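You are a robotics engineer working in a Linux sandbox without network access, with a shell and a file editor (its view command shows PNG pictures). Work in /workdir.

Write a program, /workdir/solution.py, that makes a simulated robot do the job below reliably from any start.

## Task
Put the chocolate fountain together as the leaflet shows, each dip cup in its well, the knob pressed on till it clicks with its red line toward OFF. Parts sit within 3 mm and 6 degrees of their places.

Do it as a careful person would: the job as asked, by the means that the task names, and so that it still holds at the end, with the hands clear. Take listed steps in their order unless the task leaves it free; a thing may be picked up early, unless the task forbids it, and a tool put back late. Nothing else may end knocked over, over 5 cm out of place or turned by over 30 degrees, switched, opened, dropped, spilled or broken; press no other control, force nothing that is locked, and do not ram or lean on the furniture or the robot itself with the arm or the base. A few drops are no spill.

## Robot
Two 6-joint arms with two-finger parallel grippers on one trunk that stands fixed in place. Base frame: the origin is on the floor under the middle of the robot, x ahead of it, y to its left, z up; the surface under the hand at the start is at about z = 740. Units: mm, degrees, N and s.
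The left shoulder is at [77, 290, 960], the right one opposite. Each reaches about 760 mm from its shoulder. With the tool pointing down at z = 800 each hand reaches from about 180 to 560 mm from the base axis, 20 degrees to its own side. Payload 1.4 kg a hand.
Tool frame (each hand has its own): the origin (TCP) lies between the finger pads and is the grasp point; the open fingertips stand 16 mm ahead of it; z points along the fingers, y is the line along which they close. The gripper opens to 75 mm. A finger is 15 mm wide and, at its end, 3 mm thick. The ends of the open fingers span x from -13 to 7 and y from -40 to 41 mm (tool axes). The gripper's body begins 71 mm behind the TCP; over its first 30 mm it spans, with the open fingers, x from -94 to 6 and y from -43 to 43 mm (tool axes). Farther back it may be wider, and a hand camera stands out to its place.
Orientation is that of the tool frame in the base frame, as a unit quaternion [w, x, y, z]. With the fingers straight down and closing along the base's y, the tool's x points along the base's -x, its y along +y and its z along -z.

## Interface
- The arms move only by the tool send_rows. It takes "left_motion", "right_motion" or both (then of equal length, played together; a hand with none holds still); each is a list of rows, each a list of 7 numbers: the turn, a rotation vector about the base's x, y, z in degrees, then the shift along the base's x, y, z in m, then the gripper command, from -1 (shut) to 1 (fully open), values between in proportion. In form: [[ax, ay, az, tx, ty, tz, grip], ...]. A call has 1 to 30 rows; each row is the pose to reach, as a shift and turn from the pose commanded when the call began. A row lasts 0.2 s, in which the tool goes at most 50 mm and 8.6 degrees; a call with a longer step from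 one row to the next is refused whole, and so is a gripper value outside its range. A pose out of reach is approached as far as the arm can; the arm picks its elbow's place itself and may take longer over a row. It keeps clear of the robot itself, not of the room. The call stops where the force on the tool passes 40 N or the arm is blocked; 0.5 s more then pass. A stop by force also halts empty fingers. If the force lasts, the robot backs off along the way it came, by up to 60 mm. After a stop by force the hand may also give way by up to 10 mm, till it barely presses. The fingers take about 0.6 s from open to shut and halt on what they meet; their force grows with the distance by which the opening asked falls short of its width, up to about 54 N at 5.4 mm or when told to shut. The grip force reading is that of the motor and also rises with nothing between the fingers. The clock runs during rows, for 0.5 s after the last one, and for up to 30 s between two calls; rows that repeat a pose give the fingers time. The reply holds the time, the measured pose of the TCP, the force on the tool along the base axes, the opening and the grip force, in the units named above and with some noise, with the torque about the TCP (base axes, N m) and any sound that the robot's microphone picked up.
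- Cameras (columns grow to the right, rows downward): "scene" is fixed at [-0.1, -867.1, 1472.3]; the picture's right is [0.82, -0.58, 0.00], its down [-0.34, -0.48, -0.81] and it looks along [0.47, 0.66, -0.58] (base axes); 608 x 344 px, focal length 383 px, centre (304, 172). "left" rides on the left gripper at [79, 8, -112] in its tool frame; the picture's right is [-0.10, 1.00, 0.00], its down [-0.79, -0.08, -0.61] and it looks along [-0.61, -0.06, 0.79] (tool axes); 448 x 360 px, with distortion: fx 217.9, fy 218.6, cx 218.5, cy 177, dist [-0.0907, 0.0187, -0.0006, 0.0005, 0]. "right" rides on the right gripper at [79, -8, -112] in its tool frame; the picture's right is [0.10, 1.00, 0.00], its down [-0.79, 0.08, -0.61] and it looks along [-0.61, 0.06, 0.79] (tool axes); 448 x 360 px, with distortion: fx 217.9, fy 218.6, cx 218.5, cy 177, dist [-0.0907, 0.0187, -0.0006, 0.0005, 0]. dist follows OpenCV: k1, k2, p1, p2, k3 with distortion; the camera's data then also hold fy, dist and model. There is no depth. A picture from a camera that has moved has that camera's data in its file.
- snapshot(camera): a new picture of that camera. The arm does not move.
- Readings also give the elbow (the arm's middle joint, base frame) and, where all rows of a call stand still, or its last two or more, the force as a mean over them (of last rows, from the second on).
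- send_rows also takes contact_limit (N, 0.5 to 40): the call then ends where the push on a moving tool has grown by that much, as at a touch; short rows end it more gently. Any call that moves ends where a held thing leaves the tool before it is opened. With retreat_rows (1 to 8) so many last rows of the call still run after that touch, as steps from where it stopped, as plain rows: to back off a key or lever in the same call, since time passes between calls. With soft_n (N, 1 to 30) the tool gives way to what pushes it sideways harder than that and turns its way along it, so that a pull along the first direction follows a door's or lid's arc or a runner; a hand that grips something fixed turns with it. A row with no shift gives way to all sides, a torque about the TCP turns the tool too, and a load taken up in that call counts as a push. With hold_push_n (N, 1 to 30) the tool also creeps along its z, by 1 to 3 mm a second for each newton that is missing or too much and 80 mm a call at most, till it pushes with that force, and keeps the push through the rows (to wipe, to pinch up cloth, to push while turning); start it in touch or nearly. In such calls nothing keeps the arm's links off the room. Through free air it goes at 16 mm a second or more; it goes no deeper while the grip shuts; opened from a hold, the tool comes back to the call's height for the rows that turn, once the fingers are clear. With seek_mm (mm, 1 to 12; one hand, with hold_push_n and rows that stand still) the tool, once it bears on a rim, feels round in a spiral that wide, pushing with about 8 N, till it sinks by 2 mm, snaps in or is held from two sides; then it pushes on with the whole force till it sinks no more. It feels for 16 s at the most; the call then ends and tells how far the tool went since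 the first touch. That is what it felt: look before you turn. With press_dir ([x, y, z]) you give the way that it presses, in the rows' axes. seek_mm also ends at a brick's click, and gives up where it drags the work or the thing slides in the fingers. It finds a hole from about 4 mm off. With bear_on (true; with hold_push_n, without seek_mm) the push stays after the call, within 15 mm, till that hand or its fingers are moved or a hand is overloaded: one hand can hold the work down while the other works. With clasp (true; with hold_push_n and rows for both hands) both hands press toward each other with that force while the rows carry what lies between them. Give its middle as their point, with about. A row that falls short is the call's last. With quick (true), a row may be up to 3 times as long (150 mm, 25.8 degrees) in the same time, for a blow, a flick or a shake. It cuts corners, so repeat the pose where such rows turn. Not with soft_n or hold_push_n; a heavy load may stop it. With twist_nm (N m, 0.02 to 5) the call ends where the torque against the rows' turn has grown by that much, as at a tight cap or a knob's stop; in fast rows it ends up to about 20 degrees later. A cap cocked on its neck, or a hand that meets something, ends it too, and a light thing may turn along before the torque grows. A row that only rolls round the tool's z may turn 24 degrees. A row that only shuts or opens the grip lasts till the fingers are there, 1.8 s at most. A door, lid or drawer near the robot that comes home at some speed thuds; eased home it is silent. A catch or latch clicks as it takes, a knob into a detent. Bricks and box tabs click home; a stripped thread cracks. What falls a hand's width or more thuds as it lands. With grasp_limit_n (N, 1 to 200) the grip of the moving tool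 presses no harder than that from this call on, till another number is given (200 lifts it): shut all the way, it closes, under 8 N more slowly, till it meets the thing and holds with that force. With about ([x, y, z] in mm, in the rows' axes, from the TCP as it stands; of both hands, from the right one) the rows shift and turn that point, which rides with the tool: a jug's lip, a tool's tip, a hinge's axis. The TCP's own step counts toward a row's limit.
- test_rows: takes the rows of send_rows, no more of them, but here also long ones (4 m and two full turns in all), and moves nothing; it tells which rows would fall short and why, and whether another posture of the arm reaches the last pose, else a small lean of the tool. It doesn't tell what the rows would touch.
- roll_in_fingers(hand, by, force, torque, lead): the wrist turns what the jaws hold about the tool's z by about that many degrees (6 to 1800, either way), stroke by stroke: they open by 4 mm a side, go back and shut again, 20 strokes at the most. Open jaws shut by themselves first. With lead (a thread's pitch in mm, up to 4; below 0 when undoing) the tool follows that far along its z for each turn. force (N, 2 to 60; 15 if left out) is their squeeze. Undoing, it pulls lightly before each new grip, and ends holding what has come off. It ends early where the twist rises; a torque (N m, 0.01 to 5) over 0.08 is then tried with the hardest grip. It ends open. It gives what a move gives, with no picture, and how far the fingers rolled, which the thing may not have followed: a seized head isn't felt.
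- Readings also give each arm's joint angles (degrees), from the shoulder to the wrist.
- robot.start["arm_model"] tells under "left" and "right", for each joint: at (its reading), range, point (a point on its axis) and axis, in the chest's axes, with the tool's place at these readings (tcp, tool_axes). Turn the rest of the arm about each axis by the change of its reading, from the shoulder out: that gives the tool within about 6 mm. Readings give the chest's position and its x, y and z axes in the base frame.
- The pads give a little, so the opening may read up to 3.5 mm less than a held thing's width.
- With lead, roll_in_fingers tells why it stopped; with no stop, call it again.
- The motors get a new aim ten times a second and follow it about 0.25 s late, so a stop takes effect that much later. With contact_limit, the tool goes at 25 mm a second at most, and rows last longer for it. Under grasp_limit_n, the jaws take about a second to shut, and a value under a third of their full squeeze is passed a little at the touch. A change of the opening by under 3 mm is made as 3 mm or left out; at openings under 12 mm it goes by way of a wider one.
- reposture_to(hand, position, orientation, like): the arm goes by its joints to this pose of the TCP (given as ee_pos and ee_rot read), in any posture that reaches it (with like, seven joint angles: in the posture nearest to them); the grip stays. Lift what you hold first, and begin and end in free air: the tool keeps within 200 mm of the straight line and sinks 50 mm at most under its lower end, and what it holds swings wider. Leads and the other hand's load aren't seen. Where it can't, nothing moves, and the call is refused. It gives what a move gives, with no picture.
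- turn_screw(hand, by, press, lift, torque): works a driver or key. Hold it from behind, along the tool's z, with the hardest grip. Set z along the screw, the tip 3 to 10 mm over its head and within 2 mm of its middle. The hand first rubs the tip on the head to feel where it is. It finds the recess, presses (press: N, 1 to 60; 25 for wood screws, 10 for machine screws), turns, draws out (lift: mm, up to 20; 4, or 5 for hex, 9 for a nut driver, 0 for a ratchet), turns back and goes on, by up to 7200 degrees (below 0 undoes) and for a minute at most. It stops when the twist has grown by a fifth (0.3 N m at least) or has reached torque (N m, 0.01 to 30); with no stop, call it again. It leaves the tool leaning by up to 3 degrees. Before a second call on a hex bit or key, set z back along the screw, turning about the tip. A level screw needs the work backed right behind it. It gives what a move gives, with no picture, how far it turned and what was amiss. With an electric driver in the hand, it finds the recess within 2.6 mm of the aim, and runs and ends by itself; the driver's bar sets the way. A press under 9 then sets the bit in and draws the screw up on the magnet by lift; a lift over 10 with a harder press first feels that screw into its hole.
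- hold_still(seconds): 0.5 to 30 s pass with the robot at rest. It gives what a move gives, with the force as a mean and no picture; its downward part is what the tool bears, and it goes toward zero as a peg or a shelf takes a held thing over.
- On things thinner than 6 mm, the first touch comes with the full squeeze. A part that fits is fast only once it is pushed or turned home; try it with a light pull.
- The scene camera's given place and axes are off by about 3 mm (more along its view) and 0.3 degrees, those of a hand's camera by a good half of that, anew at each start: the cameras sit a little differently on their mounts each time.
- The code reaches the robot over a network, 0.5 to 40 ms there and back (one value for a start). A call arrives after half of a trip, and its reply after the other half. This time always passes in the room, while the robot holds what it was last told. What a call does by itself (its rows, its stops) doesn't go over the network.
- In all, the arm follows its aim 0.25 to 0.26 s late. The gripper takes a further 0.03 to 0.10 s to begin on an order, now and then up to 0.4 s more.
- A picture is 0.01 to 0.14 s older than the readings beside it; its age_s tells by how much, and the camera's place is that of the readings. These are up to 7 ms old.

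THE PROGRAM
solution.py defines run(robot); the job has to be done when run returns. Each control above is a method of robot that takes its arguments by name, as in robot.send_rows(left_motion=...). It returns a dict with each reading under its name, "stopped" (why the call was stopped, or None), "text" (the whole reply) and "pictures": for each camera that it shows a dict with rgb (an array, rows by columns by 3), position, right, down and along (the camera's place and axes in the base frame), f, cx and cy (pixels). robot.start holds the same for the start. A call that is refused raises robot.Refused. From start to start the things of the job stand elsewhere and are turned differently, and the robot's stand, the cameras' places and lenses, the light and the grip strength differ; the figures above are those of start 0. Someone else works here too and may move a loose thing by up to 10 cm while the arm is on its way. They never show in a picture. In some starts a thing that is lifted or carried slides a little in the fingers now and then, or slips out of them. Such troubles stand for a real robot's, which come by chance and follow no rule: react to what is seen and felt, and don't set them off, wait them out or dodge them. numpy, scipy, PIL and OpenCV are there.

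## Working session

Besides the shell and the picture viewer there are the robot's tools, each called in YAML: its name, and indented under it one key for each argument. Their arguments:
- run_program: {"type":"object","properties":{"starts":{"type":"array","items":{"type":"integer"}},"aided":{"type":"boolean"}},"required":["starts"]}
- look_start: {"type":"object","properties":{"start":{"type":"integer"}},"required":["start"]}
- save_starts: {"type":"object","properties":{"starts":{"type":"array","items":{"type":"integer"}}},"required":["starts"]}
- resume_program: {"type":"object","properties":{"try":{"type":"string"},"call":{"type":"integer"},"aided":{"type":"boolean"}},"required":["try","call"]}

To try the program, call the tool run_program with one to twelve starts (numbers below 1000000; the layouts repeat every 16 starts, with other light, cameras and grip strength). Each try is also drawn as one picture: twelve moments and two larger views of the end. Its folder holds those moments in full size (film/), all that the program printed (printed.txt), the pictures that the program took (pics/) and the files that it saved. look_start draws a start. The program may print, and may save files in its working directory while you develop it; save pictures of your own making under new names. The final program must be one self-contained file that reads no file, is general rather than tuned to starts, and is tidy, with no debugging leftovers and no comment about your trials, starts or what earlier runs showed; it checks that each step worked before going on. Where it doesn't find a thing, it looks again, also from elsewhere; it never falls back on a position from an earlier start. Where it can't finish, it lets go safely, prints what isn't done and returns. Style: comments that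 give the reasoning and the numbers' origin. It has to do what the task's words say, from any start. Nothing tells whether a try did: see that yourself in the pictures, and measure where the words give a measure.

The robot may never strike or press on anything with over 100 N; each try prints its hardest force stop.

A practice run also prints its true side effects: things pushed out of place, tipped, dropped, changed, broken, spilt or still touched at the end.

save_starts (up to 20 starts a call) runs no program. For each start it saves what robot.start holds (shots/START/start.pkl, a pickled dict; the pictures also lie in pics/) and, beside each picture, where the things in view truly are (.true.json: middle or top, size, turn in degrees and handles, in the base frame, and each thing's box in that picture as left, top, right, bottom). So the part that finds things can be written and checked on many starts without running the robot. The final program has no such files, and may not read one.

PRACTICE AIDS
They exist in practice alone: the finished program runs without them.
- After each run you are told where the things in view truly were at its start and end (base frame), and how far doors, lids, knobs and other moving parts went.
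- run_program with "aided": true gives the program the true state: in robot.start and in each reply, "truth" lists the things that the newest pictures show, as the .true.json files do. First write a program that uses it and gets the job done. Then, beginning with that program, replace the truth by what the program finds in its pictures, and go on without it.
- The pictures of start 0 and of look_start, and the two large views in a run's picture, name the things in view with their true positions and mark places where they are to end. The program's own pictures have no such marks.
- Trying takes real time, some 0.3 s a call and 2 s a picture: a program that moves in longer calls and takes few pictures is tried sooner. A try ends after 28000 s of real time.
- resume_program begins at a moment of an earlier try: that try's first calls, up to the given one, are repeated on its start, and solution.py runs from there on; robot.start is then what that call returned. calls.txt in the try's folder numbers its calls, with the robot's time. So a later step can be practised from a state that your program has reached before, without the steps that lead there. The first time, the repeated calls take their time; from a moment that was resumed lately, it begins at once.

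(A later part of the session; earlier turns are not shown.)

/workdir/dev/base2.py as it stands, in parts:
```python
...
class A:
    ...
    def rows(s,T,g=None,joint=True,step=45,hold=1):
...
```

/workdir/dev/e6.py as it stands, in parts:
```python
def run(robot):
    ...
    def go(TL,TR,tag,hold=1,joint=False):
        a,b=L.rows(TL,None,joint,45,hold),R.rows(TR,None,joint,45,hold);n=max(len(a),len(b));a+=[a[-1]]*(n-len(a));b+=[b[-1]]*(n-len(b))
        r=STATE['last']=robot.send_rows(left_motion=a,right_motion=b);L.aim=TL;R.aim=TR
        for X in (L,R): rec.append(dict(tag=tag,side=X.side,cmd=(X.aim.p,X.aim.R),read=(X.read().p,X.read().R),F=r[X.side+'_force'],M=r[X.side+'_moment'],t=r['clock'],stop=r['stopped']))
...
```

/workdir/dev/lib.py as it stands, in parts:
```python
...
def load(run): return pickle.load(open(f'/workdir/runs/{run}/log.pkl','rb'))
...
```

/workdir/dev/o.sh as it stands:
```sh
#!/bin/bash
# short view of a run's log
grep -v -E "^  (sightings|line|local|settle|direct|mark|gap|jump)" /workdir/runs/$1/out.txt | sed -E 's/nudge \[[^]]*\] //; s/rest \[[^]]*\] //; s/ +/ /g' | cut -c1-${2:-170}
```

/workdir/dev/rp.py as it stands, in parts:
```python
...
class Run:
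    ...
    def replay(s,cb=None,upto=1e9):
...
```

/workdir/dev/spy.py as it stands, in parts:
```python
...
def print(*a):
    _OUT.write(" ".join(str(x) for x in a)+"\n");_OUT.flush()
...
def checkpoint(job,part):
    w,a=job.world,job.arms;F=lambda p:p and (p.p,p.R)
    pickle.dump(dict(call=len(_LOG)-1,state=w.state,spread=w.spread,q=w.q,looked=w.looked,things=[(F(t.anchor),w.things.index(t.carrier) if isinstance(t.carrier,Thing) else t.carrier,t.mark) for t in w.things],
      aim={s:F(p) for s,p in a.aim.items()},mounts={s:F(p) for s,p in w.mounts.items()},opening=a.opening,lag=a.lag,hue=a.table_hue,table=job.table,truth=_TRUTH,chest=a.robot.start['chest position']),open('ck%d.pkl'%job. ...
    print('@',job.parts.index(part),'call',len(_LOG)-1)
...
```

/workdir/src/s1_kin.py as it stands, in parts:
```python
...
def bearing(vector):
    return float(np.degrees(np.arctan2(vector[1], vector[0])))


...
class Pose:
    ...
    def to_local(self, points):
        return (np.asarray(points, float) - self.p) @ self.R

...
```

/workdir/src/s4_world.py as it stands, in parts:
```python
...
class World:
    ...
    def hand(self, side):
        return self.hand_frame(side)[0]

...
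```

```bash
cd /workdir/dev && export OMP_NUM_THREADS=1 OPENBLAS_NUM_THREADS=1; python3 sm.py 025; ./o.sh 025_start37 | sed -n '/^@ 1 /,$p' | head -40
```

```text
025_start32: 399 calls 545s | knob yaw 2.0 base moved [0. 0.] 0 | off: []
  teal cup: VACANT teal cup 0.0811798159887381; UNABLE it has gone from between the fingers; MISSING ['teal cup']
025_start33: 441 calls 590s | knob yaw 0.0 base moved [1. 0.] 0 | off: ['purple cup [-2.9  0.5  0. ] t0 #440']
  purple cup: 7 dips; 3 downs; UNABLE it did not stay in its seat
025_start36: 392 calls 547s | knob yaw 0.0 base moved [0. 0.] 0 | off: []
  medium tier: VACANT medium tier 0.02507428459868583; UNABLE it has gone from between the fingers; MISSING ['medium tier']; UNABLE a place is out of reach
025_start37: 59 calls 96s | knob yaw 0.0 base moved [0. 0.] 0 | off: ['basin [-149.6  275.   -66. ] t0 #58', 'long sleeve [  41.4  220.  -116. ] t0 #58', 'large tier [ 227.4  360.  -152. ] t0 #58', 'short sleeve [-167.6 -104.  -176. ] t0 #58', 'medium tier [-194.6 -269.  -198. ] t0 #58', 'small tier [-158.6 -458.  -244. ] t0 #58', 'auger [  79.4 -377.   -58.5] t0 #58', 'crown [-198.6  138.  -268. ] t0 #58', 'pink cup [  26.  -469.2  -12. ] t0 #58', 'teal cup [-2.  -3.2 30. ] t5 #58', 'yellow cup [ -29.  -148.8  -12. ] t0 #58', 'purple cup [   5.  -109.8  -12. ] t0 #58']
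  teal cup: UNABLE a place is out of reach; UNABLE no way is clear x7
      ~~~~~~~^^^^^^ |   File "solution.py", line 1754, in fit |     raise Unable(reason) | <run_path>.Unable: no way is clear
@ 1 call 46
teal cup 69.4
 plan 4.5 right [ 30.8 329. 396.1] None
 #49 r0.83 base 0.00 | teal c 0.91/63 seat [ -74.9 -586.7 -12. ] lean 0.0 | err [ 6.1 -3.5 -0.2] tilt 0 
 #51 r0.82 base 0.00 | teal c 0.88/75 seat [ -75. -586.7 -12. ] lean 0.0 | err [ 6. -3.5 -0.2] tilt 0 
 #55 r0.76 base 0.00 | teal c 0.76/54 seat [ -75.8 -587. 10.8] lean 0.6 | err [ 7.4 -3.8 -0.4] tilt 1 
 JUMP
 #58 r0.82 base 0.83 | teal c 0.95/59 seat [-0.4 -1.2 31.1] lean 4.7 | err [0.5 0.5 0.8] tilt 5 
 UNABLE a place is out of reach
teal cup 96.5
 UNABLE no way is clear
teal cup 96.5
 UNABLE no way is clear
teal cup 96.5
 UNABLE no way is clear
teal cup 96.5
 UNABLE no way is clear
teal cup 96.5
 UNABLE no way is clear
teal cup 96.5
 UNABLE no way is clear
teal cup 96.5
 UNABLE no way is clear
Traceback (most recent call last):
 File "solution.py", line 1852, in run
 try:_run(Spy(robot))
 ~~~~^^^^^^^^^^^^
 File "solution.py", line 1762, in run
 job.fit(part)
 ~~~~~~~^^^^^^
 File "solution.py", line 1754, in fit
 raise Unable(reason)
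<run_path>.Unable: no way is clear
```

```bash
cd /workdir && grep -l DROPPED runs/*/out.txt; for r in $(grep -l DROPPED runs/*/out.txt); do grep -B7 -A1 DROPPED $r | cut -c1-260 | sed -E 's/nudge \[[^]]*\] //; s/rest \[[^]]*\] //; s/ +/ /g'; echo ---; done; dev/o.sh 025_start32 | grep -B4 -A8 VACANT;  dev/o.sh 025_start36 | grep -B4 -A22 VACANT
```

```text
runs/020_start3/out.txt
 settle 1 [-1.1 0.1 0.6] [-0. 0.3 0.3]
 #234 l n5 base 0.71 | basin 0.80 seat [-148.2 289.7 -66. ] lean 0.0 | err [-1.3 0.1 -0. ] tilt 0 [('teal cup', 0.22)]
 gap 40.7 54.2
 local [-1.6 0.2 0.1] [-0.4 0. -0.9]
 #237 l n6 base 0.66 | basin 0.79 seat [-156.2 288.4 -44.9] lean 1.0 | err [-0.7 0.2 -0.9] tilt 1 [('teal cup', 0.2)]
STOP stopped in row 11 (left hand): the held thing left the tool; the commanded pose is now the measured one []
 UNABLE the arm was stopped on its way
 DROPPED from [476.5 233.3 825.9] [([452.0, 325.0, 769.0], 0)]
basin 290.2
---
teal cup 71.7
 plan 5.8 right [ 38.6 336.9 399.2] None
 #56 r0.77 base 0.00 | teal c 0.84/64 seat [ 105.1 -622.3 -12. ] lean 0.0 | err [ 2.7 -3. -0.2] tilt 0 
 #59 r0.08 base 0.00 | teal c 0.08/75 seat [ 105.3 -622.5 -12. ] lean 0.0 | err [72.7 39.6 -0.2] tilt 0 
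 VACANT teal cup 0.0811798159887381
 UNABLE it has gone from between the fingers
teal cup 90.1
 MISSING ['teal cup']
teal c 0.64
 plan 5.9 right [ 38.8 330.2 399.3] None
 #82 r0.81 base 0.00 | teal c 0.81/66 seat [ 35.2 -664.1 -12. ] lean 0.0 | err [ 2.7 -2. -0.2] tilt 0 
 #84 r0.87 base 0.00 | teal c 0.87/75 seat [ 34.9 -663.4 -12. ] lean 0.0 | err [ 2.3 -1.3 -0.2] tilt 0 
 #87 r0.78 base 0.00 | teal c 0.78/55 seat [ 31.8 -664.1 8.7] lean 1.1 | err [ 1.7 -3. 0.5] tilt 1 
medium tier 331.0
 plan 12.9 right [36.2 -2.8 30.2] None
 #231 r0.78 base 0.77 | medium 0.83/142 seat [-119.6 -292.4 -198. ] lean 0.0 | err [ 1.9 -1.7 0. ] tilt 0 
 #233 r0.49 base 0.73 | medium 0.03/136 seat [-119.6 -292.3 -198. ] lean 0.0 | err [70.2 71.1 0. ] tilt 0 
 VACANT medium tier 0.02507428459868583
 UNABLE it has gone from between the fingers
medium tier 345.7
 MISSING ['medium tier']
medium 1.13
 plan 14.5 right [ 35.9 310. 390.1] None
 #256 r0.80 base 0.00 | medium 0.88/142 seat [-187.6 -364.7 -198. ] lean 0.0 | err [ 2.2 -1.3 0. ] tilt 0 
 #258 r0.78 base 0.00 | medium 0.82/133 seat [-187.7 -364.8 -198. ] lean 0.0 | err [ 2.1 -1.3 0. ] tilt 0 
 #261 r0.77 base 0.00 | medium 0.78/111 seat [-191.6 -363.4 -174.5] lean 0.8 | err [ 1.5 -0.8 0.5] tilt 1 
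 JUMP
 #264 r0.85 base 0.00 | medium 0.80/116 seat [ 0.5 -1.1 11.3] lean 1.4 | err [0.6 0.7 0.3] tilt 2 
 #266 r0.82 base 0.99 | medium 0.80/115 seat [-0.8 -1.4 7.5] lean 0.4 | err [ 0.7 0.7 -0.5] tilt 0 
 #268 r0.82 base 1.00 | medium 0.81/115 seat [-1. -1.4 8.3] lean 0.6 | err [ 0.6 0.8 -0.7] tilt 1 
 #270 r0.78 base 1.00 | medium 0.77/115 seat [-0.7 -1.4 10.4] lean 0.5 | err [ 0.9 0.8 -0.6] tilt 0 
 dip [0. 0.] [-1.2 -0.2 8.2] [-0.7 0.8 -0. ] [13.1, 6.4, 2.6]
 #274 r0.80 base 0.92 | medium 0.75/115 seat [-0.5 0.5 -0.3] lean 0.2 | err [ 1. 0.6 -0.3] tilt 0 
 down [-0.5 0.5 -0.3] [-0.2, 0.2, 0.5]
 UNABLE a place is out of reach
@ 10 call 275
short sleeve 397.2
 plan 20.3 right [ 38. 33.8 390.1] None
 #277 r0.83 base 0.80 | short 0.86/98 seat [-162.4 -81.1 -222. ] lean 0.0 | err [ 0.2 -1.4 -0. ] tilt 0 
 #280 r0.83 base 0.82 | short 0.84/100 seat [-162.2 -81. -222. ] lean 0.0 | err [ 0.4 -1.4 -0. ] tilt 0 
```

```bash
cd /workdir && cat src/s5*; dev/o.sh 025_start33 | sed -n '/^purple cup/,/^@/p' | head -70
```

```text
# ----------------------------------------------------------------- finding

CELL = 3.0  # mm between the places of the table that are tried
AREA = np.stack(np.meshgrid(np.arange(200, 860, CELL), np.arange(-780, 700, CELL), [TABLE_Z],
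                            indexing="ij"), -1)[:, :, 0]  # all that either hand can reach, and a margin
ON_TABLE = np.array([1.0, 1.0, 0.0, 0.0, 0.0, 0.0])  # a standing thing can only be elsewhere in x and y


def table_hue(world, pictures):
    """The commonest colour on the middle of the table."""
    points = AREA[30:170:4, 100:420:4].reshape(-1, 3)
    pixels = [picture.project(world.camera(picture), points) for picture in pictures]
    hues = np.vstack([lookup(picture.hue, at[picture.shows(at)]) for picture, at in zip(pictures, pixels)])
    hue = np.median(hues, axis=0)
    for reach in (0.15, 0.1, 0.06):
        hue = np.median(hues[np.linalg.norm((hues - hue)[:, :2], axis=1) < reach], axis=0)
    return hue


def outline_scores(picture, camera, kind, places):
    """How well a round part standing at each place explains the colours, from 0 to 1.

    Seen from the camera, each of its rings covers a disc of the table. Just inside
    the outline of these discs has to be the part's colour, just outside the table's.
    """
    rings = np.vstack([solid.corners for solid in kind.solids])
    height = camera.p[2] - places[0, 2]
    growth = height / (height - rings[:, 1])
    angles = np.linspace(0, 2 * np.pi, 20, endpoint=False)
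    ways = np.c_[np.cos(angles), np.sin(angles), 0 * angles]
    away = (places - camera.p) * [1, 1, 0]
    ahead = (away @ ways.T)[..., None]
    outermost = (ahead * (growth - 1) + rings[:, 0] * growth).argmax(-1)[..., None]
    outline = places[:, None] + away[:, None] * (growth[outermost] - 1) + ways * (rings[:, 0] * growth)[outermost]
    margin = ways * (2.4 + 0.03 * kind.radius) * np.hypot(1, ahead / height)
    outside, inside, deeper = (picture.labels_at(camera, outline + side * margin) for side in (1.2, -1, -2.2))
    own, seen = LABELS[kind.colour], (outside != UNSEEN) & (inside != UNSEEN)
    fits = (inside == own) * (0.5 + 0.5 * (deeper == own)) * (outside != own) * (0.6 + 0.4 * (outside == TABLE))
    shares = (fits * seen).sum(1) / np.maximum(seen.sum(1), 0.8 * len(ways))
    return shares if kind.colour in ("pale", "dark") else np.sqrt(shares)  # nothing else has a cup's colour


def sightings(world, picture, kind, places):
    """The places, with their scores, at which the picture seems to show a part of this kind."""
    camera = world.camera(picture)
    # Farther off, or from lower down, parts are too small or hide each other.
    range_limit = 2.2 * (camera.p[2] - TABLE_Z - 0.7 * kind.height)
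    places = places[np.einsum("ij,ij->i", places - camera.p, places - camera.p) < range_limit**2]
    places = places[picture.labels_at(camera, places + [-0.6 * kind.radius, 0, 3]) == LABELS[kind.colour]]
    for y in (-0.7, 0.7):
        places = places[picture.labels_at(camera, places + [0, y * kind.radius, kind.height / 3]) != TABLE]
    beside = places[:, None] + np.array([(0, 1, 0), (0, -1, 0), (-1, 0, 0)]) * (kind.radius + 10)
    places = places[(picture.labels_at(camera, beside) == TABLE).any(1)]
    found = []
    scores = outline_scores(picture, camera, kind, places) if len(places) else np.zeros(1)
    while scores.max() > 0.5:
        near = np.linalg.norm(places - places[scores.argmax()], axis=1) < kind.radius + 10
        top = near & (scores > scores.max() - 0.1)
        found.append((places[top].mean(0), scores.max()))
        scores[near] = 0
    return found


def vacant(world, picture, thing):
    """Whether the picture shows bare table where most of this thing should be."""
    camera, pose = world.camera(picture), world.pose(thing)
    points = pose.to_world([(x * thing.kind.radius, y * thing.kind.radius, thing.kind.height / 4)
                            for x, y in itertools.product((-0.5, -0.2, 0.2, 0.5), repeat=2)])
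    labels = picture.labels_at(camera, points[~world.hidden(points, camera.p, world.solids([thing]))])
    return (labels == TABLE).sum() > len(points) / 2


def find_round_parts(world, pictures, things):
    """Put each of these things where most pictures agree that it stands, if anywhere.

    The best supported go first, so that two parts alike in colour don't claim one place.
    """
    places = AREA.reshape(-1, 3)
    for thing in things:
        thing.anchor = None
    offers, solids = [], world.solids([thing for thing in world.things if thing.carrier in (None, *SIDES)])
    for kind in {thing.kind for thing in things}:
        found = [(place, score) for picture in pictures for place, score in sightings(world, picture, kind, places)
                 if not world.hidden(place[None] + kind.height / 2 * UP, world.camera(picture).p, solids)[0]]
        for place, _ in found:
            spots, scores = zip(*(other for other in found if np.linalg.norm(other[0] - place) < 15))
            offers.append((((np.array(scores) - 0.4)**2).sum(), kind, np.mean(spots, axis=0)))
    for support, kind, place in sorted(offers, key=lambda offer: -offer[0]):
        waiting = [thing for thing in things if thing.kind is kind and thing.anchor is None]
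        probe = place[None] + 5 * UP
        room = min((solid.distance(pose.to_local(probe))[0] for solid, pose in world.solids()), default=np.inf)
        if waiting and support > 0.04 and room > 0.6 * kind.radius:
            world.put(waiting[0], Pose(place), 6 * ON_TABLE)
            print(waiting[0].name[:6], round(support, 2))  #dbg


def colour_map(world, pictures, colour, height):
    """For each cell of the area, the share of the pictures that show this colour at this height."""
    votes, views = np.zeros(AREA.shape[:2], np.float32), np.full(AREA.shape[:2], 0.01, np.float32)
    for picture in pictures:
        labels = picture.labels_at(world.camera(picture), AREA + height * UP)
        votes += labels == LABELS[colour]
        views += labels != UNSEEN
    return votes / views


def find_rectangle(shares, depth, width, yaws, sides):
    """The pose at which a rectangle best covers a colour map, and a score up to 1.

    `sides` lists the outward directions of the sides along which the colour has to end.
    """
    band = max(10.0, depth / 6)  # so wide a strip inside each side is compared with one outside
    reach = int((np.hypot(depth, width) / 2 + band) / CELL)
    cells = np.moveaxis(np.mgrid[-reach:reach + 1, -reach:reach + 1], 0, -1) * CELL
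    best = None, 0.0
    for yaw in yaws:
        local = cells @ about_z(yaw)[:2, :2]
        beyond = np.abs(local) - [depth / 2, width / 2]
        kernel = np.zeros(cells.shape[:2], np.float32)
        for side in sides:
            facing = (local @ side > 0) & (beyond @ np.abs(side[::-1]) < 0)
            for sign in (1, -1):
                strip = facing & (np.abs(sign * (beyond @ np.abs(side)) - band / 2) < band / 2)
                kernel -= sign * strip / strip.sum() / len(sides)
        scores = cv2.filter2D(shares, -1, kernel, borderType=cv2.BORDER_REPLICATE)
        if scores.max() > best[1]:
            best = Pose(AREA.reshape(-1, 3)[scores.argmax()], about_z(yaw)), scores.max()
    return best


def find_square_thing(world, pictures, thing):
    """Put the base, the auger's holder or the leaflet where it shows, if anywhere."""
    around = np.array([(-1, 0), (0, 1), (0, -1), (1, 0)])
    shares = colour_map(world, pictures, thing.kind.colour, 20 if thing.name == "base" else 4)
    if thing.name == "base":
        pose, score = find_rectangle(shares, *PLATE[:2], range(-90, 90, 2), around)
    elif thing.name == "holder":
        pose, score = find_rectangle(shares, 80, 80, range(-45, 45, 5), around)
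    else:  # of the leaflet only a strip along its foot is sought; it faces the robot
        pose, score = find_rectangle(shares, 30, 420, range(-30, 31, 2), around[:3])
        pose = pose and pose @ Pose([-15, 0, 0])
    print(thing.name, round(score, 2))  #dbg
    if score < 0.2:
        return
    if thing.name == "base":  # the plate looks the same both ways round, but the housing's steel ring is off its middle
        steel = colour_map(world, pictures, "pale", HOUSING_TOP)
        apart = np.linalg.norm(AREA[:, :, None] - pose.to_world([[HOUSING_X, 0, 0], [-HOUSING_X, 0, 0]]), axis=-1)
        rings = [steel[np.abs(apart[..., way] - 13) < 5].mean() for way in (0, 1)]
        print("steel", np.round(rings, 2) * 100)  #dbg
        pose = pose @ Pose([0, 0, 0], about_z(180 * np.argmax(rings)))
    world.put(thing, pose, 6 * ON_TABLE + [0, 0, 0, 0, 0, 2])


def find_all(world, pictures):
    """Find every thing, and the arms' errors with them.

    At first the pictures disagree by centimetres. The base is found all the same; fitting to
    it brings them near enough for the small parts, and fitting to these does the rest.
    """
    start, round_parts = world.spread.copy(), [thing for thing in world.things[3:] if thing.name != "auger"]
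    for stage in range(3):
        world.spread = start.copy()  # the same pictures must not count twice
        for thing in world.things:
            thing.anchor = None
        for thing in world.things[:3 if stage else 1]:
            find_square_thing(world, pictures, thing)
        find_round_parts(world, pictures, round_parts if stage else [])
        for picture in pictures:
            world.match([picture], world.known(), rough=stage < 2)
        if HOOK: HOOK(stage)  #dbg
HOOK = None  #dbg


def red_line(picture, camera, knob):
    """The direction of the knob's red line in the knob's frame, and its doubt (degrees). None if unseen.

    The line runs from the middle of the top to its rim. It is drawn in all directions,
    and a little off the middle, and compared with the redness of the top's pixels.
    From 200 mm straight above that is good to about half a degree.
    """
    top = knob @ Pose(UP * RED_LINE_Z)
    elevation, distance = unit(top.to_local(camera.p))[2], np.linalg.norm(camera.p - top.p)
    rim = picture.project(camera, top.to_world([about_z(angle)[:, 0] * 11.0 for angle in range(0, 360, 15)]))
    mask = cv2.fillConvexPoly(np.zeros_like(picture.free), np.round(rim * 16).astype(np.int32), 1, shift=4)
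    if elevation < 0.35 or len(rows) < 30 or not picture.shows(picture.project(camera, top.p)):
        return None
    rgb = picture.rgb[rows, columns].astype(float)
    red = (rgb[:, 0] * np.median(rgb[:, 1] / (rgb[:, 0] + 1)) - rgb[:, 1]) / (rgb[:, 0] + 10)
    red = unit(red.clip(-0.2 * red.max()) - red.clip(-0.2 * red.max()).mean())
    stroke = np.array(list(itertools.product(np.linspace(1.3, 8.7, 11), (-0.55, 0.0, 0.55), [0.0])))

    def likeness(guess):
        pixels = picture.project(camera, top.to_world(stroke @ about_z(guess[0]).T + [*guess[1:], 0]))
        drawn = np.exp(-cdist(np.c_[columns, rows], pixels, "sqeuclidean") / (2 * 0.65**2)).sum(1)
        return unit(drawn - drawn.mean()) @ red

    first = max(itertools.product(range(0, 360, 15), (-1.2, 0, 1.2), (-1.2, 0, 1.2)), key=likeness)
    fit = minimize(lambda guess: (guess[1:]**2).sum() * 0.0003 - likeness(guess), first, method="Nelder-Mead",
                   options={"initial_simplex": first + np.r_[[[0, 0, 0]], np.diag([4, 0.4, 0.4])], "xatol": 0.03})
    print("  line", fit.x, round(-fit.fun, 2), round(elevation, 2))  #dbg
    return (fit.x[0], 0.6 / elevation**2 * max(1.0, distance / 200)**2) if -fit.fun > 0.65 else None
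purple cup 146.6
 plan 28.4 right [ 51.4 321.5 375.3] None
 #97 r0.75 base 0.00 | purple 0.85/67 seat [ 174.4 -156.3 -12. ] lean 0.0 | err [ 3.8 -1.7 -0.2] tilt 0 
 JUMP
 #100 r0.85 base 0.00 | purple 0.90/70 seat [ 174.2 -156.1 -12. ] lean 0.0 | err [ 3.6 -1.5 -0.2] tilt 0 
 #104 r0.60 base 0.00 | purple 0.81/50 seat [ 174.9 -158.6 21.9] lean 0.8 | err [10.9 1.9 10.7] tilt 0 
 #106 r0.20 base 0.21 | purple 0.40/50 seat [ -0. -44.5 21.5] lean 6.2 | err [46.6 22. 25.1] tilt 35 [('base', 0.21)]
 JUMP
 JUMP
 #108 r0.70 base 0.74 | purple 0.57/43 seat [-0.9 8.8 31.7] lean 4.5 | err [10.8 5.5 11.4] tilt 34 
 JUMP
 #110 r0.74 base 0.79 | purple 0.52/29 seat [ 3.8 11.3 24.1] lean 2.3 | err [12.3 6.3 10.9] tilt 37 
 #112 r0.73 base 0.75 | purple 0.66/29 seat [ 4.7 8.5 23.4] lean 1.5 | err [12.3 5.7 11.2] tilt 37 
 dip [0. 0.] [ 5. 7.1 22.2] [10.1 6.5 17.9] [-3.9, -1.4, 3.4]
 dip [-0.9 0.2] [ 5.1 5.3 22.1] [ 8.1 6.1 19. ] [-0.3, -0.8, 3.1]
 watch 99 [468.5 -1.2 822.3] [ 0.8 -0.6 -0.1] [1.4 0.2 0.2]
 #119 l0.68 r0.72 base 0.74 | purple 0.51/44 seat [ 5.3 5.7 19.2] lean 1.9 | err [10.7 4.8 9.9] tilt 38 
 JUMP
 #122 l0.76 r0.73 base 0.79 | purple 0.58/48 seat [ 4.4 4.6 21. ] lean 0.8 | err [11. 5. 9.8] tilt 36 
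 #125 l0.76 r0.76 base 0.80 | purple 0.58/49 seat [ 4. 4.2 21.6] lean 1.0 | err [11.5 5.6 9.4] tilt 36 
 #128 l0.73 r0.75 base 0.78 | purple 0.42/48 seat [ 3.1 3.3 21.9] lean 0.7 | err [10.9 4.7 9.7] tilt 36 
 dip [ 0.3 -0.7] [ 3.7 2.3 21.6] [ 8.3 4.3 17.6] [0.6, 0.6, 3.7]
 dip [1. 0.9] [ 4.6 2.8 20.4] [ 8.9 4.8 16.4] [0.7, 1.2, 4.0]
 JUMP
 #135 l0.77 r0.67 base 0.75 | purple 0.59/56 seat [-4.9 -3.6 14.5] lean 3.5 | err [6.5 1.4 0.3] tilt 43 
 #138 l0.78 r0.72 base 0.78 | purple 0.61/57 seat [-5.3 -3.3 14.4] lean 2.7 | err [6.3 1.2 0.2] tilt 42 
 JUMP
 #141 l0.80 r0.74 base 0.80 | purple 0.67/55 seat [-8.1 -3.6 14.9] lean 3.5 | err [3.6 0.2 0.6] tilt 40 
 dip [-2.1 -0.5] [-6.2 -1.9 13.1] [-0.5 0.3 8.4] [-0.4, 0.6, 1.3]
 #146 l0.79 r0.74 base 0.80 | purple 0.48/16 seat [4.6 2.4 6.4] lean 1.1 | err [ 5.1 0.6 -1.8] tilt 42 
 down [4.7 2.2 6.4] [1.2, 0.9, 2.1]
 JUMP
 #149 l0.79 r0.80 base 0.81 | purple 0.74/51 seat [-12.2 -3.4 14.6] lean 5.5 | err [-1.3 -1. 2.3] tilt 43 
 JUMP
 #152 l0.81 r0.77 base 0.81 | purple 0.80/45 seat [-11.5 -3.7 14.4] lean 3.7 | err [-5.2 -1.7 4.2] tilt 39 
 JUMP
 #155 l0.78 r0.81 base 0.80 | purple 0.75/37 seat [-11.9 -2.6 14.2] lean 3.0 | err [-7.8 -3. 6. ] tilt 38 
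 dip [-0.9 1. ] [-12.4 -1.2 13.9] [-11.5 -1.3 7.6] [-12.6, -4.5, 17.8]
 #160 l0.72 r0.81 base 0.80 | purple 0.00/0 seat [-10.2 -3.4 0.6] lean 1.1 | err [-8.9 -3.6 -7.6] tilt 41 
 down [-10.3 -3. 0.6] [-11.9, -4.5, 13.8]
 check 0.75 [-1.8 4.1 7.7] 11.7
 UNABLE it did not stay in its seat
purple cup 222.8
 plan 4.8 right [24.1 20.4 19.9] None
 #166 r0.80 base 0.88 | purple 0.48/46 seat [-3.6 3.4 7.4] lean 9.9 | err [ 3.9 0.5 -0.2] tilt 29 
 #168 r0.78 base 0.86 | purple 0.43/58 seat [-3.7 3.4 7.3] lean 10.3 | err [ 4.2 0.6 -0.3] tilt 29 
 #172 r0.81 base 0.88 | purple 0.45/53 seat [-5.1 4.9 28.1] lean 10.2 | err [ 1.7 -0. -0.5] tilt 29 
 #174 r0.80 base 0.86 | purple 0.59/53 seat [ 0.4 -0. 29. ] lean 0.3 | err [ 2.3 -0.6 -0.2] tilt 27 
 #176 r0.76 base 0.84 | purple 0.42/52 seat [ 0.2 0.2 18.7] lean 0.2 | err [ 2.1 -0.4 -0.5] tilt 27 
 dip [0. 0.] [-0.1 0.4 17.2] [2.7 0.6 6.9] [2.0, 0.3, 2.5]
 JUMP
 #180 r0.80 base 0.87 | purple 0.53/35 seat [2.6 1.3 1.8] lean 6.0 | err [ 2.8 -1.4 -4.5] tilt 26 
 down [2.7 1.2 1.8] [-3.2, -1.1, 2.5]
 check 0.85 [0. 0.3 1.2] 0.6
 #183 r0.83 base 0.88 | purple 0.87/45 seat [0.5 0.6 0.3] lean 0.3 | err [3.5 0.2 0.1] tilt 0 
@ 4 call 183
```

```bash
cd /workdir/dev && export OMP_NUM_THREADS=1 OPENBLAS_NUM_THREADS=1; sed -n '/^purple cup/,/#110/p' ../runs/025_start33/out.txt | cut -c1-250 | tail -22; python3 rp.py 025_start33 100 104 106 108 119 166; python3 - <<'E'
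from rp import *
R=Run('025_start33')
for i in range(98,110):
    c=R.L[i];print(i,c[0],c[2].get('right_finger_gap'),c[2].get('right_ee_pos'),c[2].get('right_force'),[(t['centre'],t['tilt']) for t in c[2].get('truth') or [] if 'purple' in t['name']])
E
```

```text
crown 549.1
  direct 10.5 take [5.  5.2] leave [4.4 4. ]
  plan 10.5 right [ 44.2  56.5 392.8] None
  sightings [(array([-1.2,  1.3,  0. ]), np.float64(1.0))]
  jump? base 0.74 -> 0.77 of 97 [-0.4  0.4 -0.  -0.   0.   0.2]
  #420 r0.80 base 0.74 rest [-0.1 -0.3 -0.1] | crown 0.84/130 nudge [-0.5  0.4  0.   0.   0. ] seat [-187.5  100.7 -268. ] lean 0.0 | err [-0.2 -0.5  0. ] tilt 0 
  settle 1 [-0.2 -0.1  2.5] [-0.6  0.3 -0.1]
  jump? base 0.73 -> 0.83 of 69 [-1.4 -0.2 -0.  -0.   0.   0.7]
  JUMP
  #422 r0.84 base 0.83 rest [ 0.1 -0.3  0.1] | crown 0.87/116 nudge [-0.5  0.4  0.   0.   0. ] seat [-184.9  102.8 -268. ] lean 0.0 | err [2.3 1.7 0. ] tilt 0 
  settle 1 [ 0.8 -0.3  1.4] [-0.1  0.1  0.2]
  gap 52.8 54.6
  local [1.3 0.3 0.5] [-0.7 -0.  -0.7]
  #426 r0.84 base 0.82 rest [ 0.3 -0.   0.3] | crown 0.90/93 nudge [-0.1 -0.   0.3 -0.5  0.5] seat [-186.5  101.3 -244.7] lean 1.2 | err [1.9 1.4 0.3] tilt 1 [('basin', 0.33)]
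  #428 r0.88 base 0.00 rest [0.6 0.6 0.1] | crown 0.97/90 nudge [-0.4 -0.2  0.3 -0.9  0.9] seat [-1.9  1.4 39.2] lean 0.4 | err [0.8 0.9 0.2] tilt 1 
  #430 r0.85 base 0.00 rest [ 0.5  1.3 -0.1] | crown 0.92/89 nudge [-0.4 -0.2  0.4 -0.9  0.8] seat [-1.8  1.4 24.2] lean 0.3 | err [ 0.9 -0.2  1.2] tilt 1 
  #432 r0.77 base 0.00 rest [ 0.3  1.3 -0.1] | crown 0.94/89 nudge [-0.5 -0.3  0.4 -0.9  0.8] seat [-1.1  0.7 23.9] lean 0.3 | err [ 0.6  0.2 -0.1] tilt 1 
  dip [0. 0.] [-0.1  0.2 23.6] [ 0.7 -0.1 12.5] [2.7, 2.3, 1.2]
  #436 r0.85 base 0.00 rest [-0.2  1.  -0. ] | crown 0.92/80 nudge [-0.7 -0.5  0.4 -1.   0.9] seat [1.2 0.3 0.6] lean 0.4 | err [0.7 0.7 0.6] tilt 1 
  down [1.2 0.3 0.6] [2.6, 1.8, 1.2]
  check 0.91 [1.5 0.4 0.3] 0.4
  #439 r0.84 base 0.00 rest [ 0.  -0.5 -0.2] | crown 0.88/120 nudge [ 0.7  0.5  0.4 -0.1  0. ] seat [0.8 0.2 0.4] lean 0.1 | err [0.4 0.6 0.4] tilt 0 
98 send_rows 67.5 [694.2, -294.2, 775.2] [14.6, 3.8, -2.1] [([696.0, -295.0, 763.0], 0)]
99 send_rows 67.5 [698.2, -294.2, 774.8] [-9.4, -0.6, 1.2] [([696.0, -295.0, 763.0], 0)]
100 snapshot None None None [([696.0, -295.0, 763.0], 0)]
101 send_rows 67.5 [701.0, -294.2, 775.5] [5.5, -0.6, 0.4] [([696.0, -295.0, 763.0], 0)]
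102 send_rows 45.8 [698.6, -294.9, 770.1] [-11.8, -1.8, 0.2] [([692.0, -300.0, 763.0], 0)]
103 send_rows 45.8 [700.1, -295.7, 801.5] [12.8, 2.4, -3.1] [([689.0, -301.0, 786.0], 0)]
104 snapshot None None None [([689.0, -301.0, 786.0], 0)]
105 send_rows 45.5 [524.4, -180.1, 801.5] [-8.4, -8.2, 3.4] [([482.0, -197.0, 771.0], 35)]
106 snapshot None None None [([482.0, -197.0, 771.0], 35)]
107 send_rows 45.8 [525.9, -131.4, 795.7] [-5.2, -2.6, 2.2] [([518.0, -132.0, 795.0], 34)]
108 snapshot None None None [([518.0, -132.0, 795.0], 34)]
109 send_rows 45.8 [531.3, -131.6, 789.4] [-4.5, -1.3, 1.7] [([522.0, -130.0, 788.0], 37)]
```

View /workdir/v/a.png

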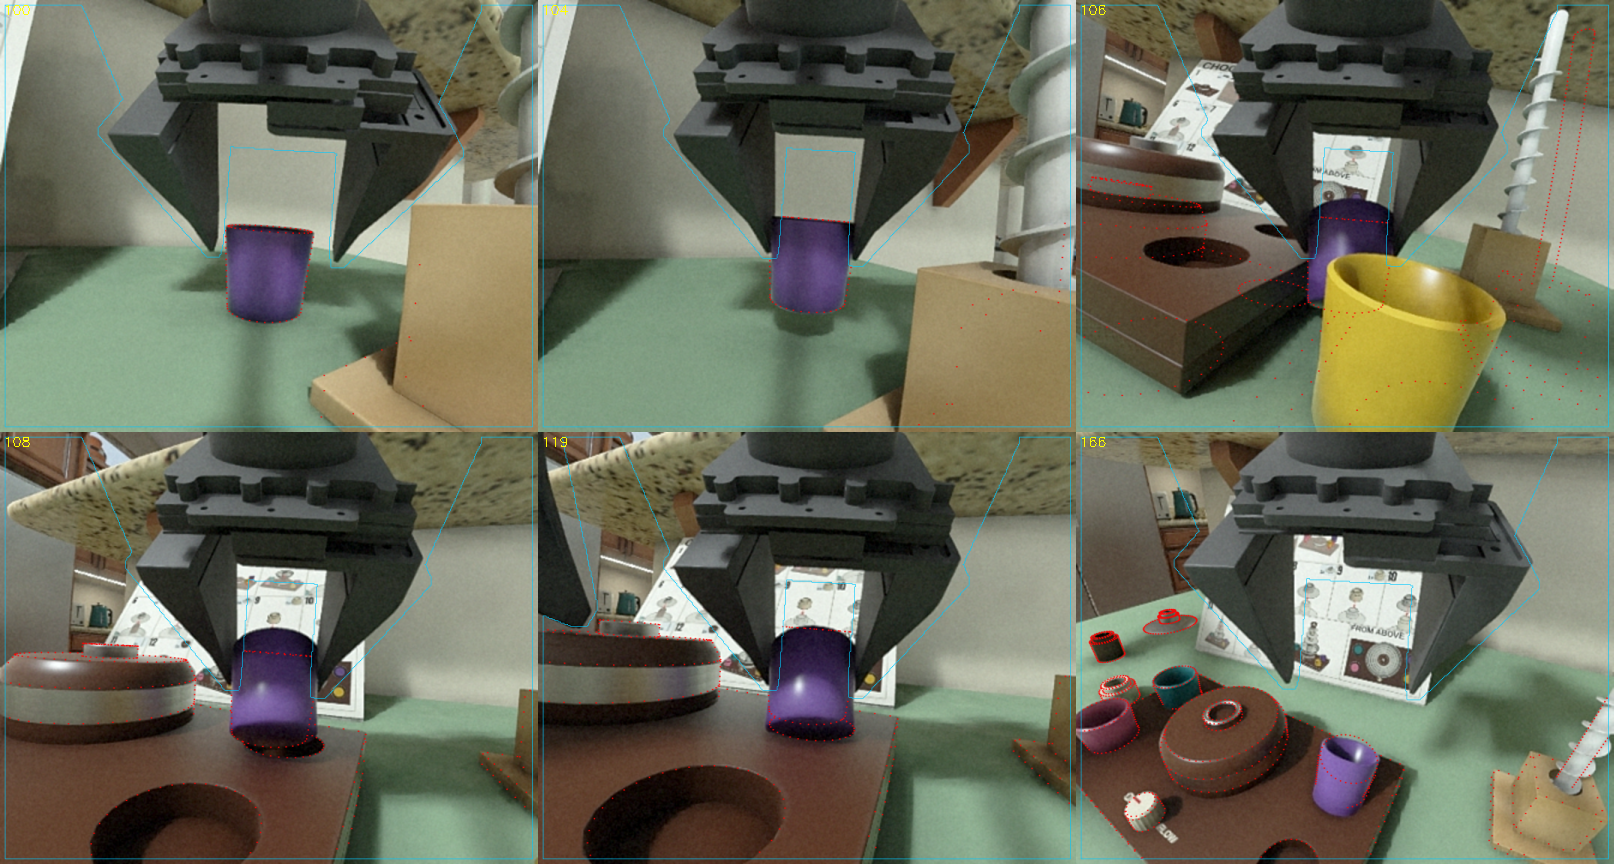

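```bash
cd /workdir/dev && export OMP_NUM_THREADS=1 OPENBLAS_NUM_THREADS=1; python3 - <<'E'
from rp import *
R=Run('025_start33')
for i in (102,103,105,107):
    c=R.L[i];print(i,c[2]['text'][:900].replace('\n',' | '));rows=np.array(c[1]['right_motion']);print(len(rows))
    if i==105:print((rows*[1,1,1,1000,1000,1000,1]).round(0)[::2])
for i in (104,106,108):print(R.L[i][2]['pictures']['right']['position'],R.L[i][2]['pictures']['right'].get('age_s'))
E
sed -n '/^purple cup/,/#108/p' ../runs/025_start33/out.txt | head -24| cut -c1-250
```

```text
102 clock: 160.1 | left_ee_pos: [302.8, 463.4, 1042.8] | left_ee_rot: [0.134, -0.34, 0.93, 0.036] | left_force: [0.2, 0.8, 0.0] | left_mean force: [0.57, 0.28, 0.35] | left_moment: [0.05, 0.0, 0.03] | left_finger_gap: 34.3 | left_gripper_force: 0.1 | left_joint angles: [-34.7, 0.9, 0.0, 88.6, 74.5, 90.1, 5.4] | left_elbow: [80.0, 314.1, 1224.0] | right_ee_pos: [698.6, -294.9, 770.1] | right_ee_rot: [0.376, 0.268, 0.87, -0.171] | right_force: [-11.8, -1.8, 0.2] | right_mean force: [-0.95, 0.0, 0.06] | right_moment: [0.0, -0.06, -0.02] | right_finger_gap: 45.8 | right_gripper_force: 8.5 | right_joint angles: [7.3, 80.5, 0.0, 30.6, 32.0, 124.6, 29.6] | right_elbow: [338.1, -263.9, 1004.2] | right joints allow a turn about the tool's z of: [90.0, 0.0] | chest position: [-0.1, -0.1, 959.9] | chest axes: [[1.0, 0.0, 0.0], [0.0, 1.0, 0.0], [0.0, 0.0, 1.0]]
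1
103 clock: 161.4 | left_ee_pos: [302.7, 463.4, 1042.8] | left_ee_rot: [0.134, -0.34, 0.93, 0.036] | left_force: [1.6, 0.1, -0.6] | left_moment: [0.02, -0.04, 0.07] | left_finger_gap: 34.3 | left_gripper_force: 0.0 | left_joint angles: [-34.7, 0.9, 0.0, 88.6, 74.5, 90.1, 5.4] | left_elbow: [80.0, 314.1, 1224.0] | right_ee_pos: [700.1, -295.7, 801.5] | right_ee_rot: [0.383, 0.27, 0.867, -0.169] | right_force: [12.8, 2.4, -3.1] | right_moment: [0.03, 0.12, 0.01] | right_finger_gap: 45.8 | right_gripper_force: 8.7 | right_joint angles: [7.3, 76.7, 0.0, 31.5, 33.9, 124.6, 29.6] | right_elbow: [335.0, -265.0, 1021.0] | right joints allow a turn about the tool's z of: [90.0, -10.0] | chest position: [-0.1, -0.1, 959.9] | chest axes: [[1.0, 0.0, 0.0], [0.0, 1.0, 0.0], [0.0, 0.0, 1.0]]
4
105 clock: 166.1 | left_ee_pos: [302.7, 463.4, 1042.9] | left_ee_rot: [0.134, -0.34, 0.93, 0.036] | left_force: [1.2, -0.7, 1.2] | left_moment: [0.01, -0.02, 0.0] | left_finger_gap: 34.3 | left_gripper_force: 0.0 | left_joint angles: [-34.7, 0.9, 0.0, 88.6, 74.5, 90.1, 5.4] | left_elbow: [80.0, 314.1, 1224.0] | right_ee_pos: [524.4, -180.1, 801.5] | right_ee_rot: [0.399, -0.124, 0.908, -0.033] | right_force: [-8.4, -8.2, 3.4] | right_moment: [0.02, -0.09, -0.03] | right_finger_gap: 45.5 | right_gripper_force: 7.7 | right_joint angles: [18.5, 33.3, 0.0, 117.1, -16.5, 101.3, -1.9] | right_elbow: [216.0, -248.0, 1180.9] | right joints allow a turn about the tool's z of: [120.0, -120.0] | chest position: [-0.1, -0.2, 959.9] | chest axes: [[1.0, 0.0, 0.0001], [0.0, 1.0, 0.0002], [-0.0001, -0.0002, 1.0]]
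19
[[   0.   -1.   -0.    2.   -0.    9.   -1.]
 [   0.   -1.   -0.   -1.   -0.   43.   -1.]
 [   1.   -1.    1.   -1.    6.   48.   -1.]
 [   1.   -0.   12.  -36.   46.   47.   -1.]
 [   2.   -0.   24.  -73.   84.   46.   -1.]
 [   2.    0.   36. -112.  117.   45.   -1.]
 [   2.    0.   48. -152.  145.   44.   -1.]
 [   3.    0.   54. -173.  157.   44.   -1.]
 [   3.    1.   54. -175.  157.   21.   -1.]
 [   3.    1.   54. -175.  157.    2.   -1.]]
107 clock: 168.5 | left_ee_pos: [302.7, 463.5, 1042.9] | left_ee_rot: [0.134, -0.34, 0.93, 0.036] | left_force: [0.5, 0.5, 0.5] | left_moment: [0.0, 0.01, 0.05] | left_finger_gap: 34.3 | left_gripper_force: 0.1 | left_joint angles: [-34.7, 0.9, 0.0, 88.6, 74.5, 90.1, 5.4] | left_elbow: [80.0, 314.1, 1224.0] | right_ee_pos: [525.9, -131.4, 795.7] | right_ee_rot: [0.404, -0.154, 0.9, 0.057] | right_force: [-5.2, -2.6, 2.2] | right_moment: [-0.04, 0.03, 0.02] | right_finger_gap: 45.8 | right_gripper_force: 8.5 | right_joint angles: [20.6, 35.9, 0.0, 115.0, -19.0, 92.1, 0.3] | right_elbow: [223.9, -239.0, 1174.0] | right joints allow a turn about the tool's z of: [120.0, -120.0] | chest position: [-0.1, -0.1, 959.9] | chest axes: [[1.0, 0.0, 0.0], [0.0, 1.0, 0.0], [0.0, 0.0, 1.0]]
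5
[ 587.  -218.7  816.6] 0.047
[ 390.8 -212.4  822. ] 0.04
[ 399.2 -182.4  812.4] 0.036
purple cup 146.6
  direct 28.4 take [1000000.       28.8] leave [5.6 4.2]
  plan 28.4 right [ 51.4 321.5 375.3] None
  sightings []
  #97 r0.75 base 0.00 rest [ 0.1 -0.2 -0.4] | purple 0.85/67 nudge [ 1.8 -2.2  0.   0.   0. ] seat [ 174.4 -156.3  -12. ] lean 0.0 | err [ 3.8 -1.7 -0.2] tilt 0 
  settle 2 [1.6 0.2 0.1] [0.1 0.2 0. ]
  jump? right 0.48 -> 0.85 of 85 [ 2.4 -3.6 -4.2 -0.   0.9 -0. ]
  JUMP
  #100 r0.85 base 0.00 rest [ 2.6 -4.3 -4.2] | purple 0.90/70 nudge [ 1.6 -2.   0.   0.   0. ] seat [ 174.2 -156.1  -12. ] lean 0.0 | err [ 3.6 -1.5 -0.2] tilt 0 
  settle 1 [-1.2 -0.3  1.2] [-0.  -0.2 -0. ]
  gap 45.8 8.5
  local [-4.9  3.3 -0.7] [-0.8 -0.  -0.6]
  jump? right 0.60 -> 0.69 of 71 [ 8.6 -5.3  2.5 -0.8 -0.7  0.2]
  #104 r0.60 base 0.00 rest [ 2.2 -3.6 -3.6] | purple 0.81/50 nudge [-0.3  0.1  0.6  0.7  0.9] seat [ 174.9 -158.6   21.9] lean 0.8 | err [10.9  1.9 10.7] tilt 0 
  jump? right 0.20 -> 0.27 of 442 [ 2.6  1.1 -4.2 -1.   0.3  2.9]
  jump? base 0.21 -> 0.26 of 195 [ 1.   6.7 -0.  -0.  -0.   1.9]
  jump? purple cup 0.40 -> 0.50 of 50 [-0.2 -1.8  7.8  2.4  5.5 -0. ]
  #106 r0.20 base 0.21 rest [0.1 0.4 0.2] | purple 0.40/50 nudge [-0.2  0.1  0.5  0.8  0.9] seat [ -0.  -44.5  21.5] lean 6.2 | err [46.6 22.  25.1] tilt 35 [('base', 0.21)]
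  jump? right 0.60 -> 0.69 of 286 [ 0.1 -1.8 -1.4  0.1  0.5 -0.2]
  JUMP
  jump? purple cup 0.45 -> 0.57 of 50 [ 1.1 -0.  13.9 -2.2 -4.   0. ]
  JUMP
  #108 r0.70 base 0.74 rest [-0.6 -2.1 -1. ] | purple 0.57/43 nudge [ 0.4  0.4 13.4 -1.6 -3.1] seat [-0.9  8.8 31.7] lean 4.5 | err [10.8  5.5 11.4] tilt 34 
purple cup 222.8
```

```bash
cd /workdir/dev && export OMP_NUM_THREADS=1 OPENBLAS_NUM_THREADS=1; python3 - <<'E'
from rp import *
R=Run('025_start33');prev=None
for i in range(1,200):
    c=R.L[i];s=[(t['name'][:12],t['centre'],t['tilt'],t['yaw']) for t in c[2].get('truth') or [] if 'auger' in t['name'] or 'yellow' in t['name']]
    for x in s:
        if prev is None:prev={}
        if prev.get(x[0])!=x:print(i,x);prev[x[0]]=x
for i in (96,98,99,101,102,103,105,107,109):
    c=R.L[i][2];print(i,c['right_joint angles'],c['right_force'],c['right_moment'])
def cb(w,p,r):
    if p.call in (97,100,104,106,108):
        P=w.hand('right');print(p.call,P.p,bearing(P.R[:,1])-90,P.R[:,2], 'auger in tool',P.to_local([[585,-305,z] for z in (800,860,920,981)]).round(0).tolist())
R.replay(cb,108)
E
```

```text
1 ('fountain aug', [585.0, -305.0, 864.0], 0, -90.0)
1 ('yellow dip c', [425.0, -226.0, 763.0], 0, 0.0)
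4 ('auger holder', [585.0, -305.0, 770.0], 0, -90.0)
105 ('fountain aug', [586.0, -305.0, 864.0], 0, -90.0)
188 ('yellow dip c', [424.0, -225.0, 763.0], 0, 1.0)
189 ('yellow dip c', [423.0, -226.0, 786.0], 0, 1.0)
191 ('yellow dip c', [449.0, -131.0, 804.0], 0, -20.0)
193 ('yellow dip c', [449.0, -131.0, 792.0], 1, -20.0)
195 ('yellow dip c', [450.0, -131.0, 790.0], 1, -20.0)
196 ('yellow dip c', [449.0, -131.0, 779.0], 1, -20.0)
197 ('yellow dip c', [450.0, -130.0, 775.0], 0, -20.0)
199 ('yellow dip c', [450.0, -131.0, 775.0], 0, -20.0)
96 [11.0, 60.7, 0.0, 51.6, 33.1, 127.0, 33.1] [-1.6, 1.0, 1.6] [-0.08, 0.07, -0.07]
98 [7.4, 79.6, 0.0, 30.6, 34.1, 124.6, 30.3] [14.6, 3.8, -2.1] [0.03, 0.12, -0.07]
99 [7.3, 79.9, 0.0, 30.5, 32.9, 124.3, 30.1] [-9.4, -0.6, 1.2] [-0.09, -0.06, 0.01]
101 [7.3, 82.0, 0.0, 26.2, 34.9, 124.4, 29.8] [5.5, -0.6, 0.4] [0.0, 0.11, -0.02]
102 [7.3, 80.5, 0.0, 30.6, 32.0, 124.6, 29.6] [-11.8, -1.8, 0.2] [0.0, -0.06, -0.02]
103 [7.3, 76.7, 0.0, 31.5, 33.9, 124.6, 29.6] [12.8, 2.4, -3.1] [0.03, 0.12, 0.01]
105 [18.5, 33.3, 0.0, 117.1, -16.5, 101.3, -1.9] [-8.4, -8.2, 3.4] [0.02, -0.09, -0.03]
107 [20.6, 35.9, 0.0, 115.0, -19.0, 92.1, 0.3] [-5.2, -2.6, 2.2] [-0.04, 0.03, 0.02]
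109 [20.6, 38.0, 0.0, 110.5, -13.6, 92.8, 0.4] [-4.5, -1.3, 1.7] [0.06, -0.1, -0.08]
97 [ 647.33 -261.09  857.64] -38.564629996785854 [ 0.61 -0.49 -0.62] auger in tool [[59.0, -73.0, 19.0], [12.0, -73.0, -18.0], [-35.0, -74.0, -55.0], [-83.0, -74.0, -93.0]]
100 [ 680.06 -291.5   785.08] -38.5834797724348 [ 0.61 -0.48 -0.63] auger in tool [[30.0, -70.0, -60.0], [-16.0, -70.0, -98.0], [-63.0, -70.0, -136.0], [-110.0, -70.0, -175.0]]
104 [ 683.13 -292.5   813.49] -38.567188723418326 [ 0.62 -0.49 -0.62] auger in tool [[53.0, -71.0, -46.0], [5.0, -71.0, -83.0], [-42.0, -70.0, -120.0], [-90.0, -70.0, -158.0]]
106 [ 510.51 -174.78  812.98] 9.130168204084427 [ 0.78  0.05 -0.62] auger in tool [[-11.0, -138.0, 59.0], [-57.0, -145.0, 22.0], [-104.0, -152.0, -16.0], [-151.0, -158.0, -54.0]]
108 [ 512.66 -128.83  809.93] 16.890787348286793 [ 0.75  0.24 -0.61] auger in tool [[-6.0, -190.0, 18.0], [-53.0, -189.0, -18.0], [-101.0, -187.0, -55.0], [-149.0, -186.0, -92.0]]
```

```bash
cd /workdir && cat > solution.py <<'E'
import pickle,numpy as np
from scipy.spatial.transform import Rotation as Ro
def run(robot):
    L=pickle.load(open('/workdir/runs/025_start33/calls.pkl','rb'));rows=np.array(L[105][1]['right_motion']);done=np.zeros(7)
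    for a,b in ((0,4),(4,7),(7,10),(10,13),(13,15),(15,17),(17,19)):
        rr=[[*(Ro.from_rotvec(r[:3],degrees=True)*Ro.from_rotvec(done[:3],degrees=True).inv()).as_rotvec(degrees=True),*(r[3:6]-done[3:6]),-1] for r in rows[a:b]];done=rows[b-1]
        r=robot.send_rows(right_motion=[[float(x) for x in q] for q in rr]);s=robot.snapshot(camera='right');robot.snapshot(camera='scene')
        print(b,(done[3:6]*1000).round(),r['right_ee_pos'],r['right_joint angles'],r['right_force'],[(t['centre'],t['tilt']) for t in s['truth'] if 'purple' in t['name']])
E
```

```text
(no output)
```

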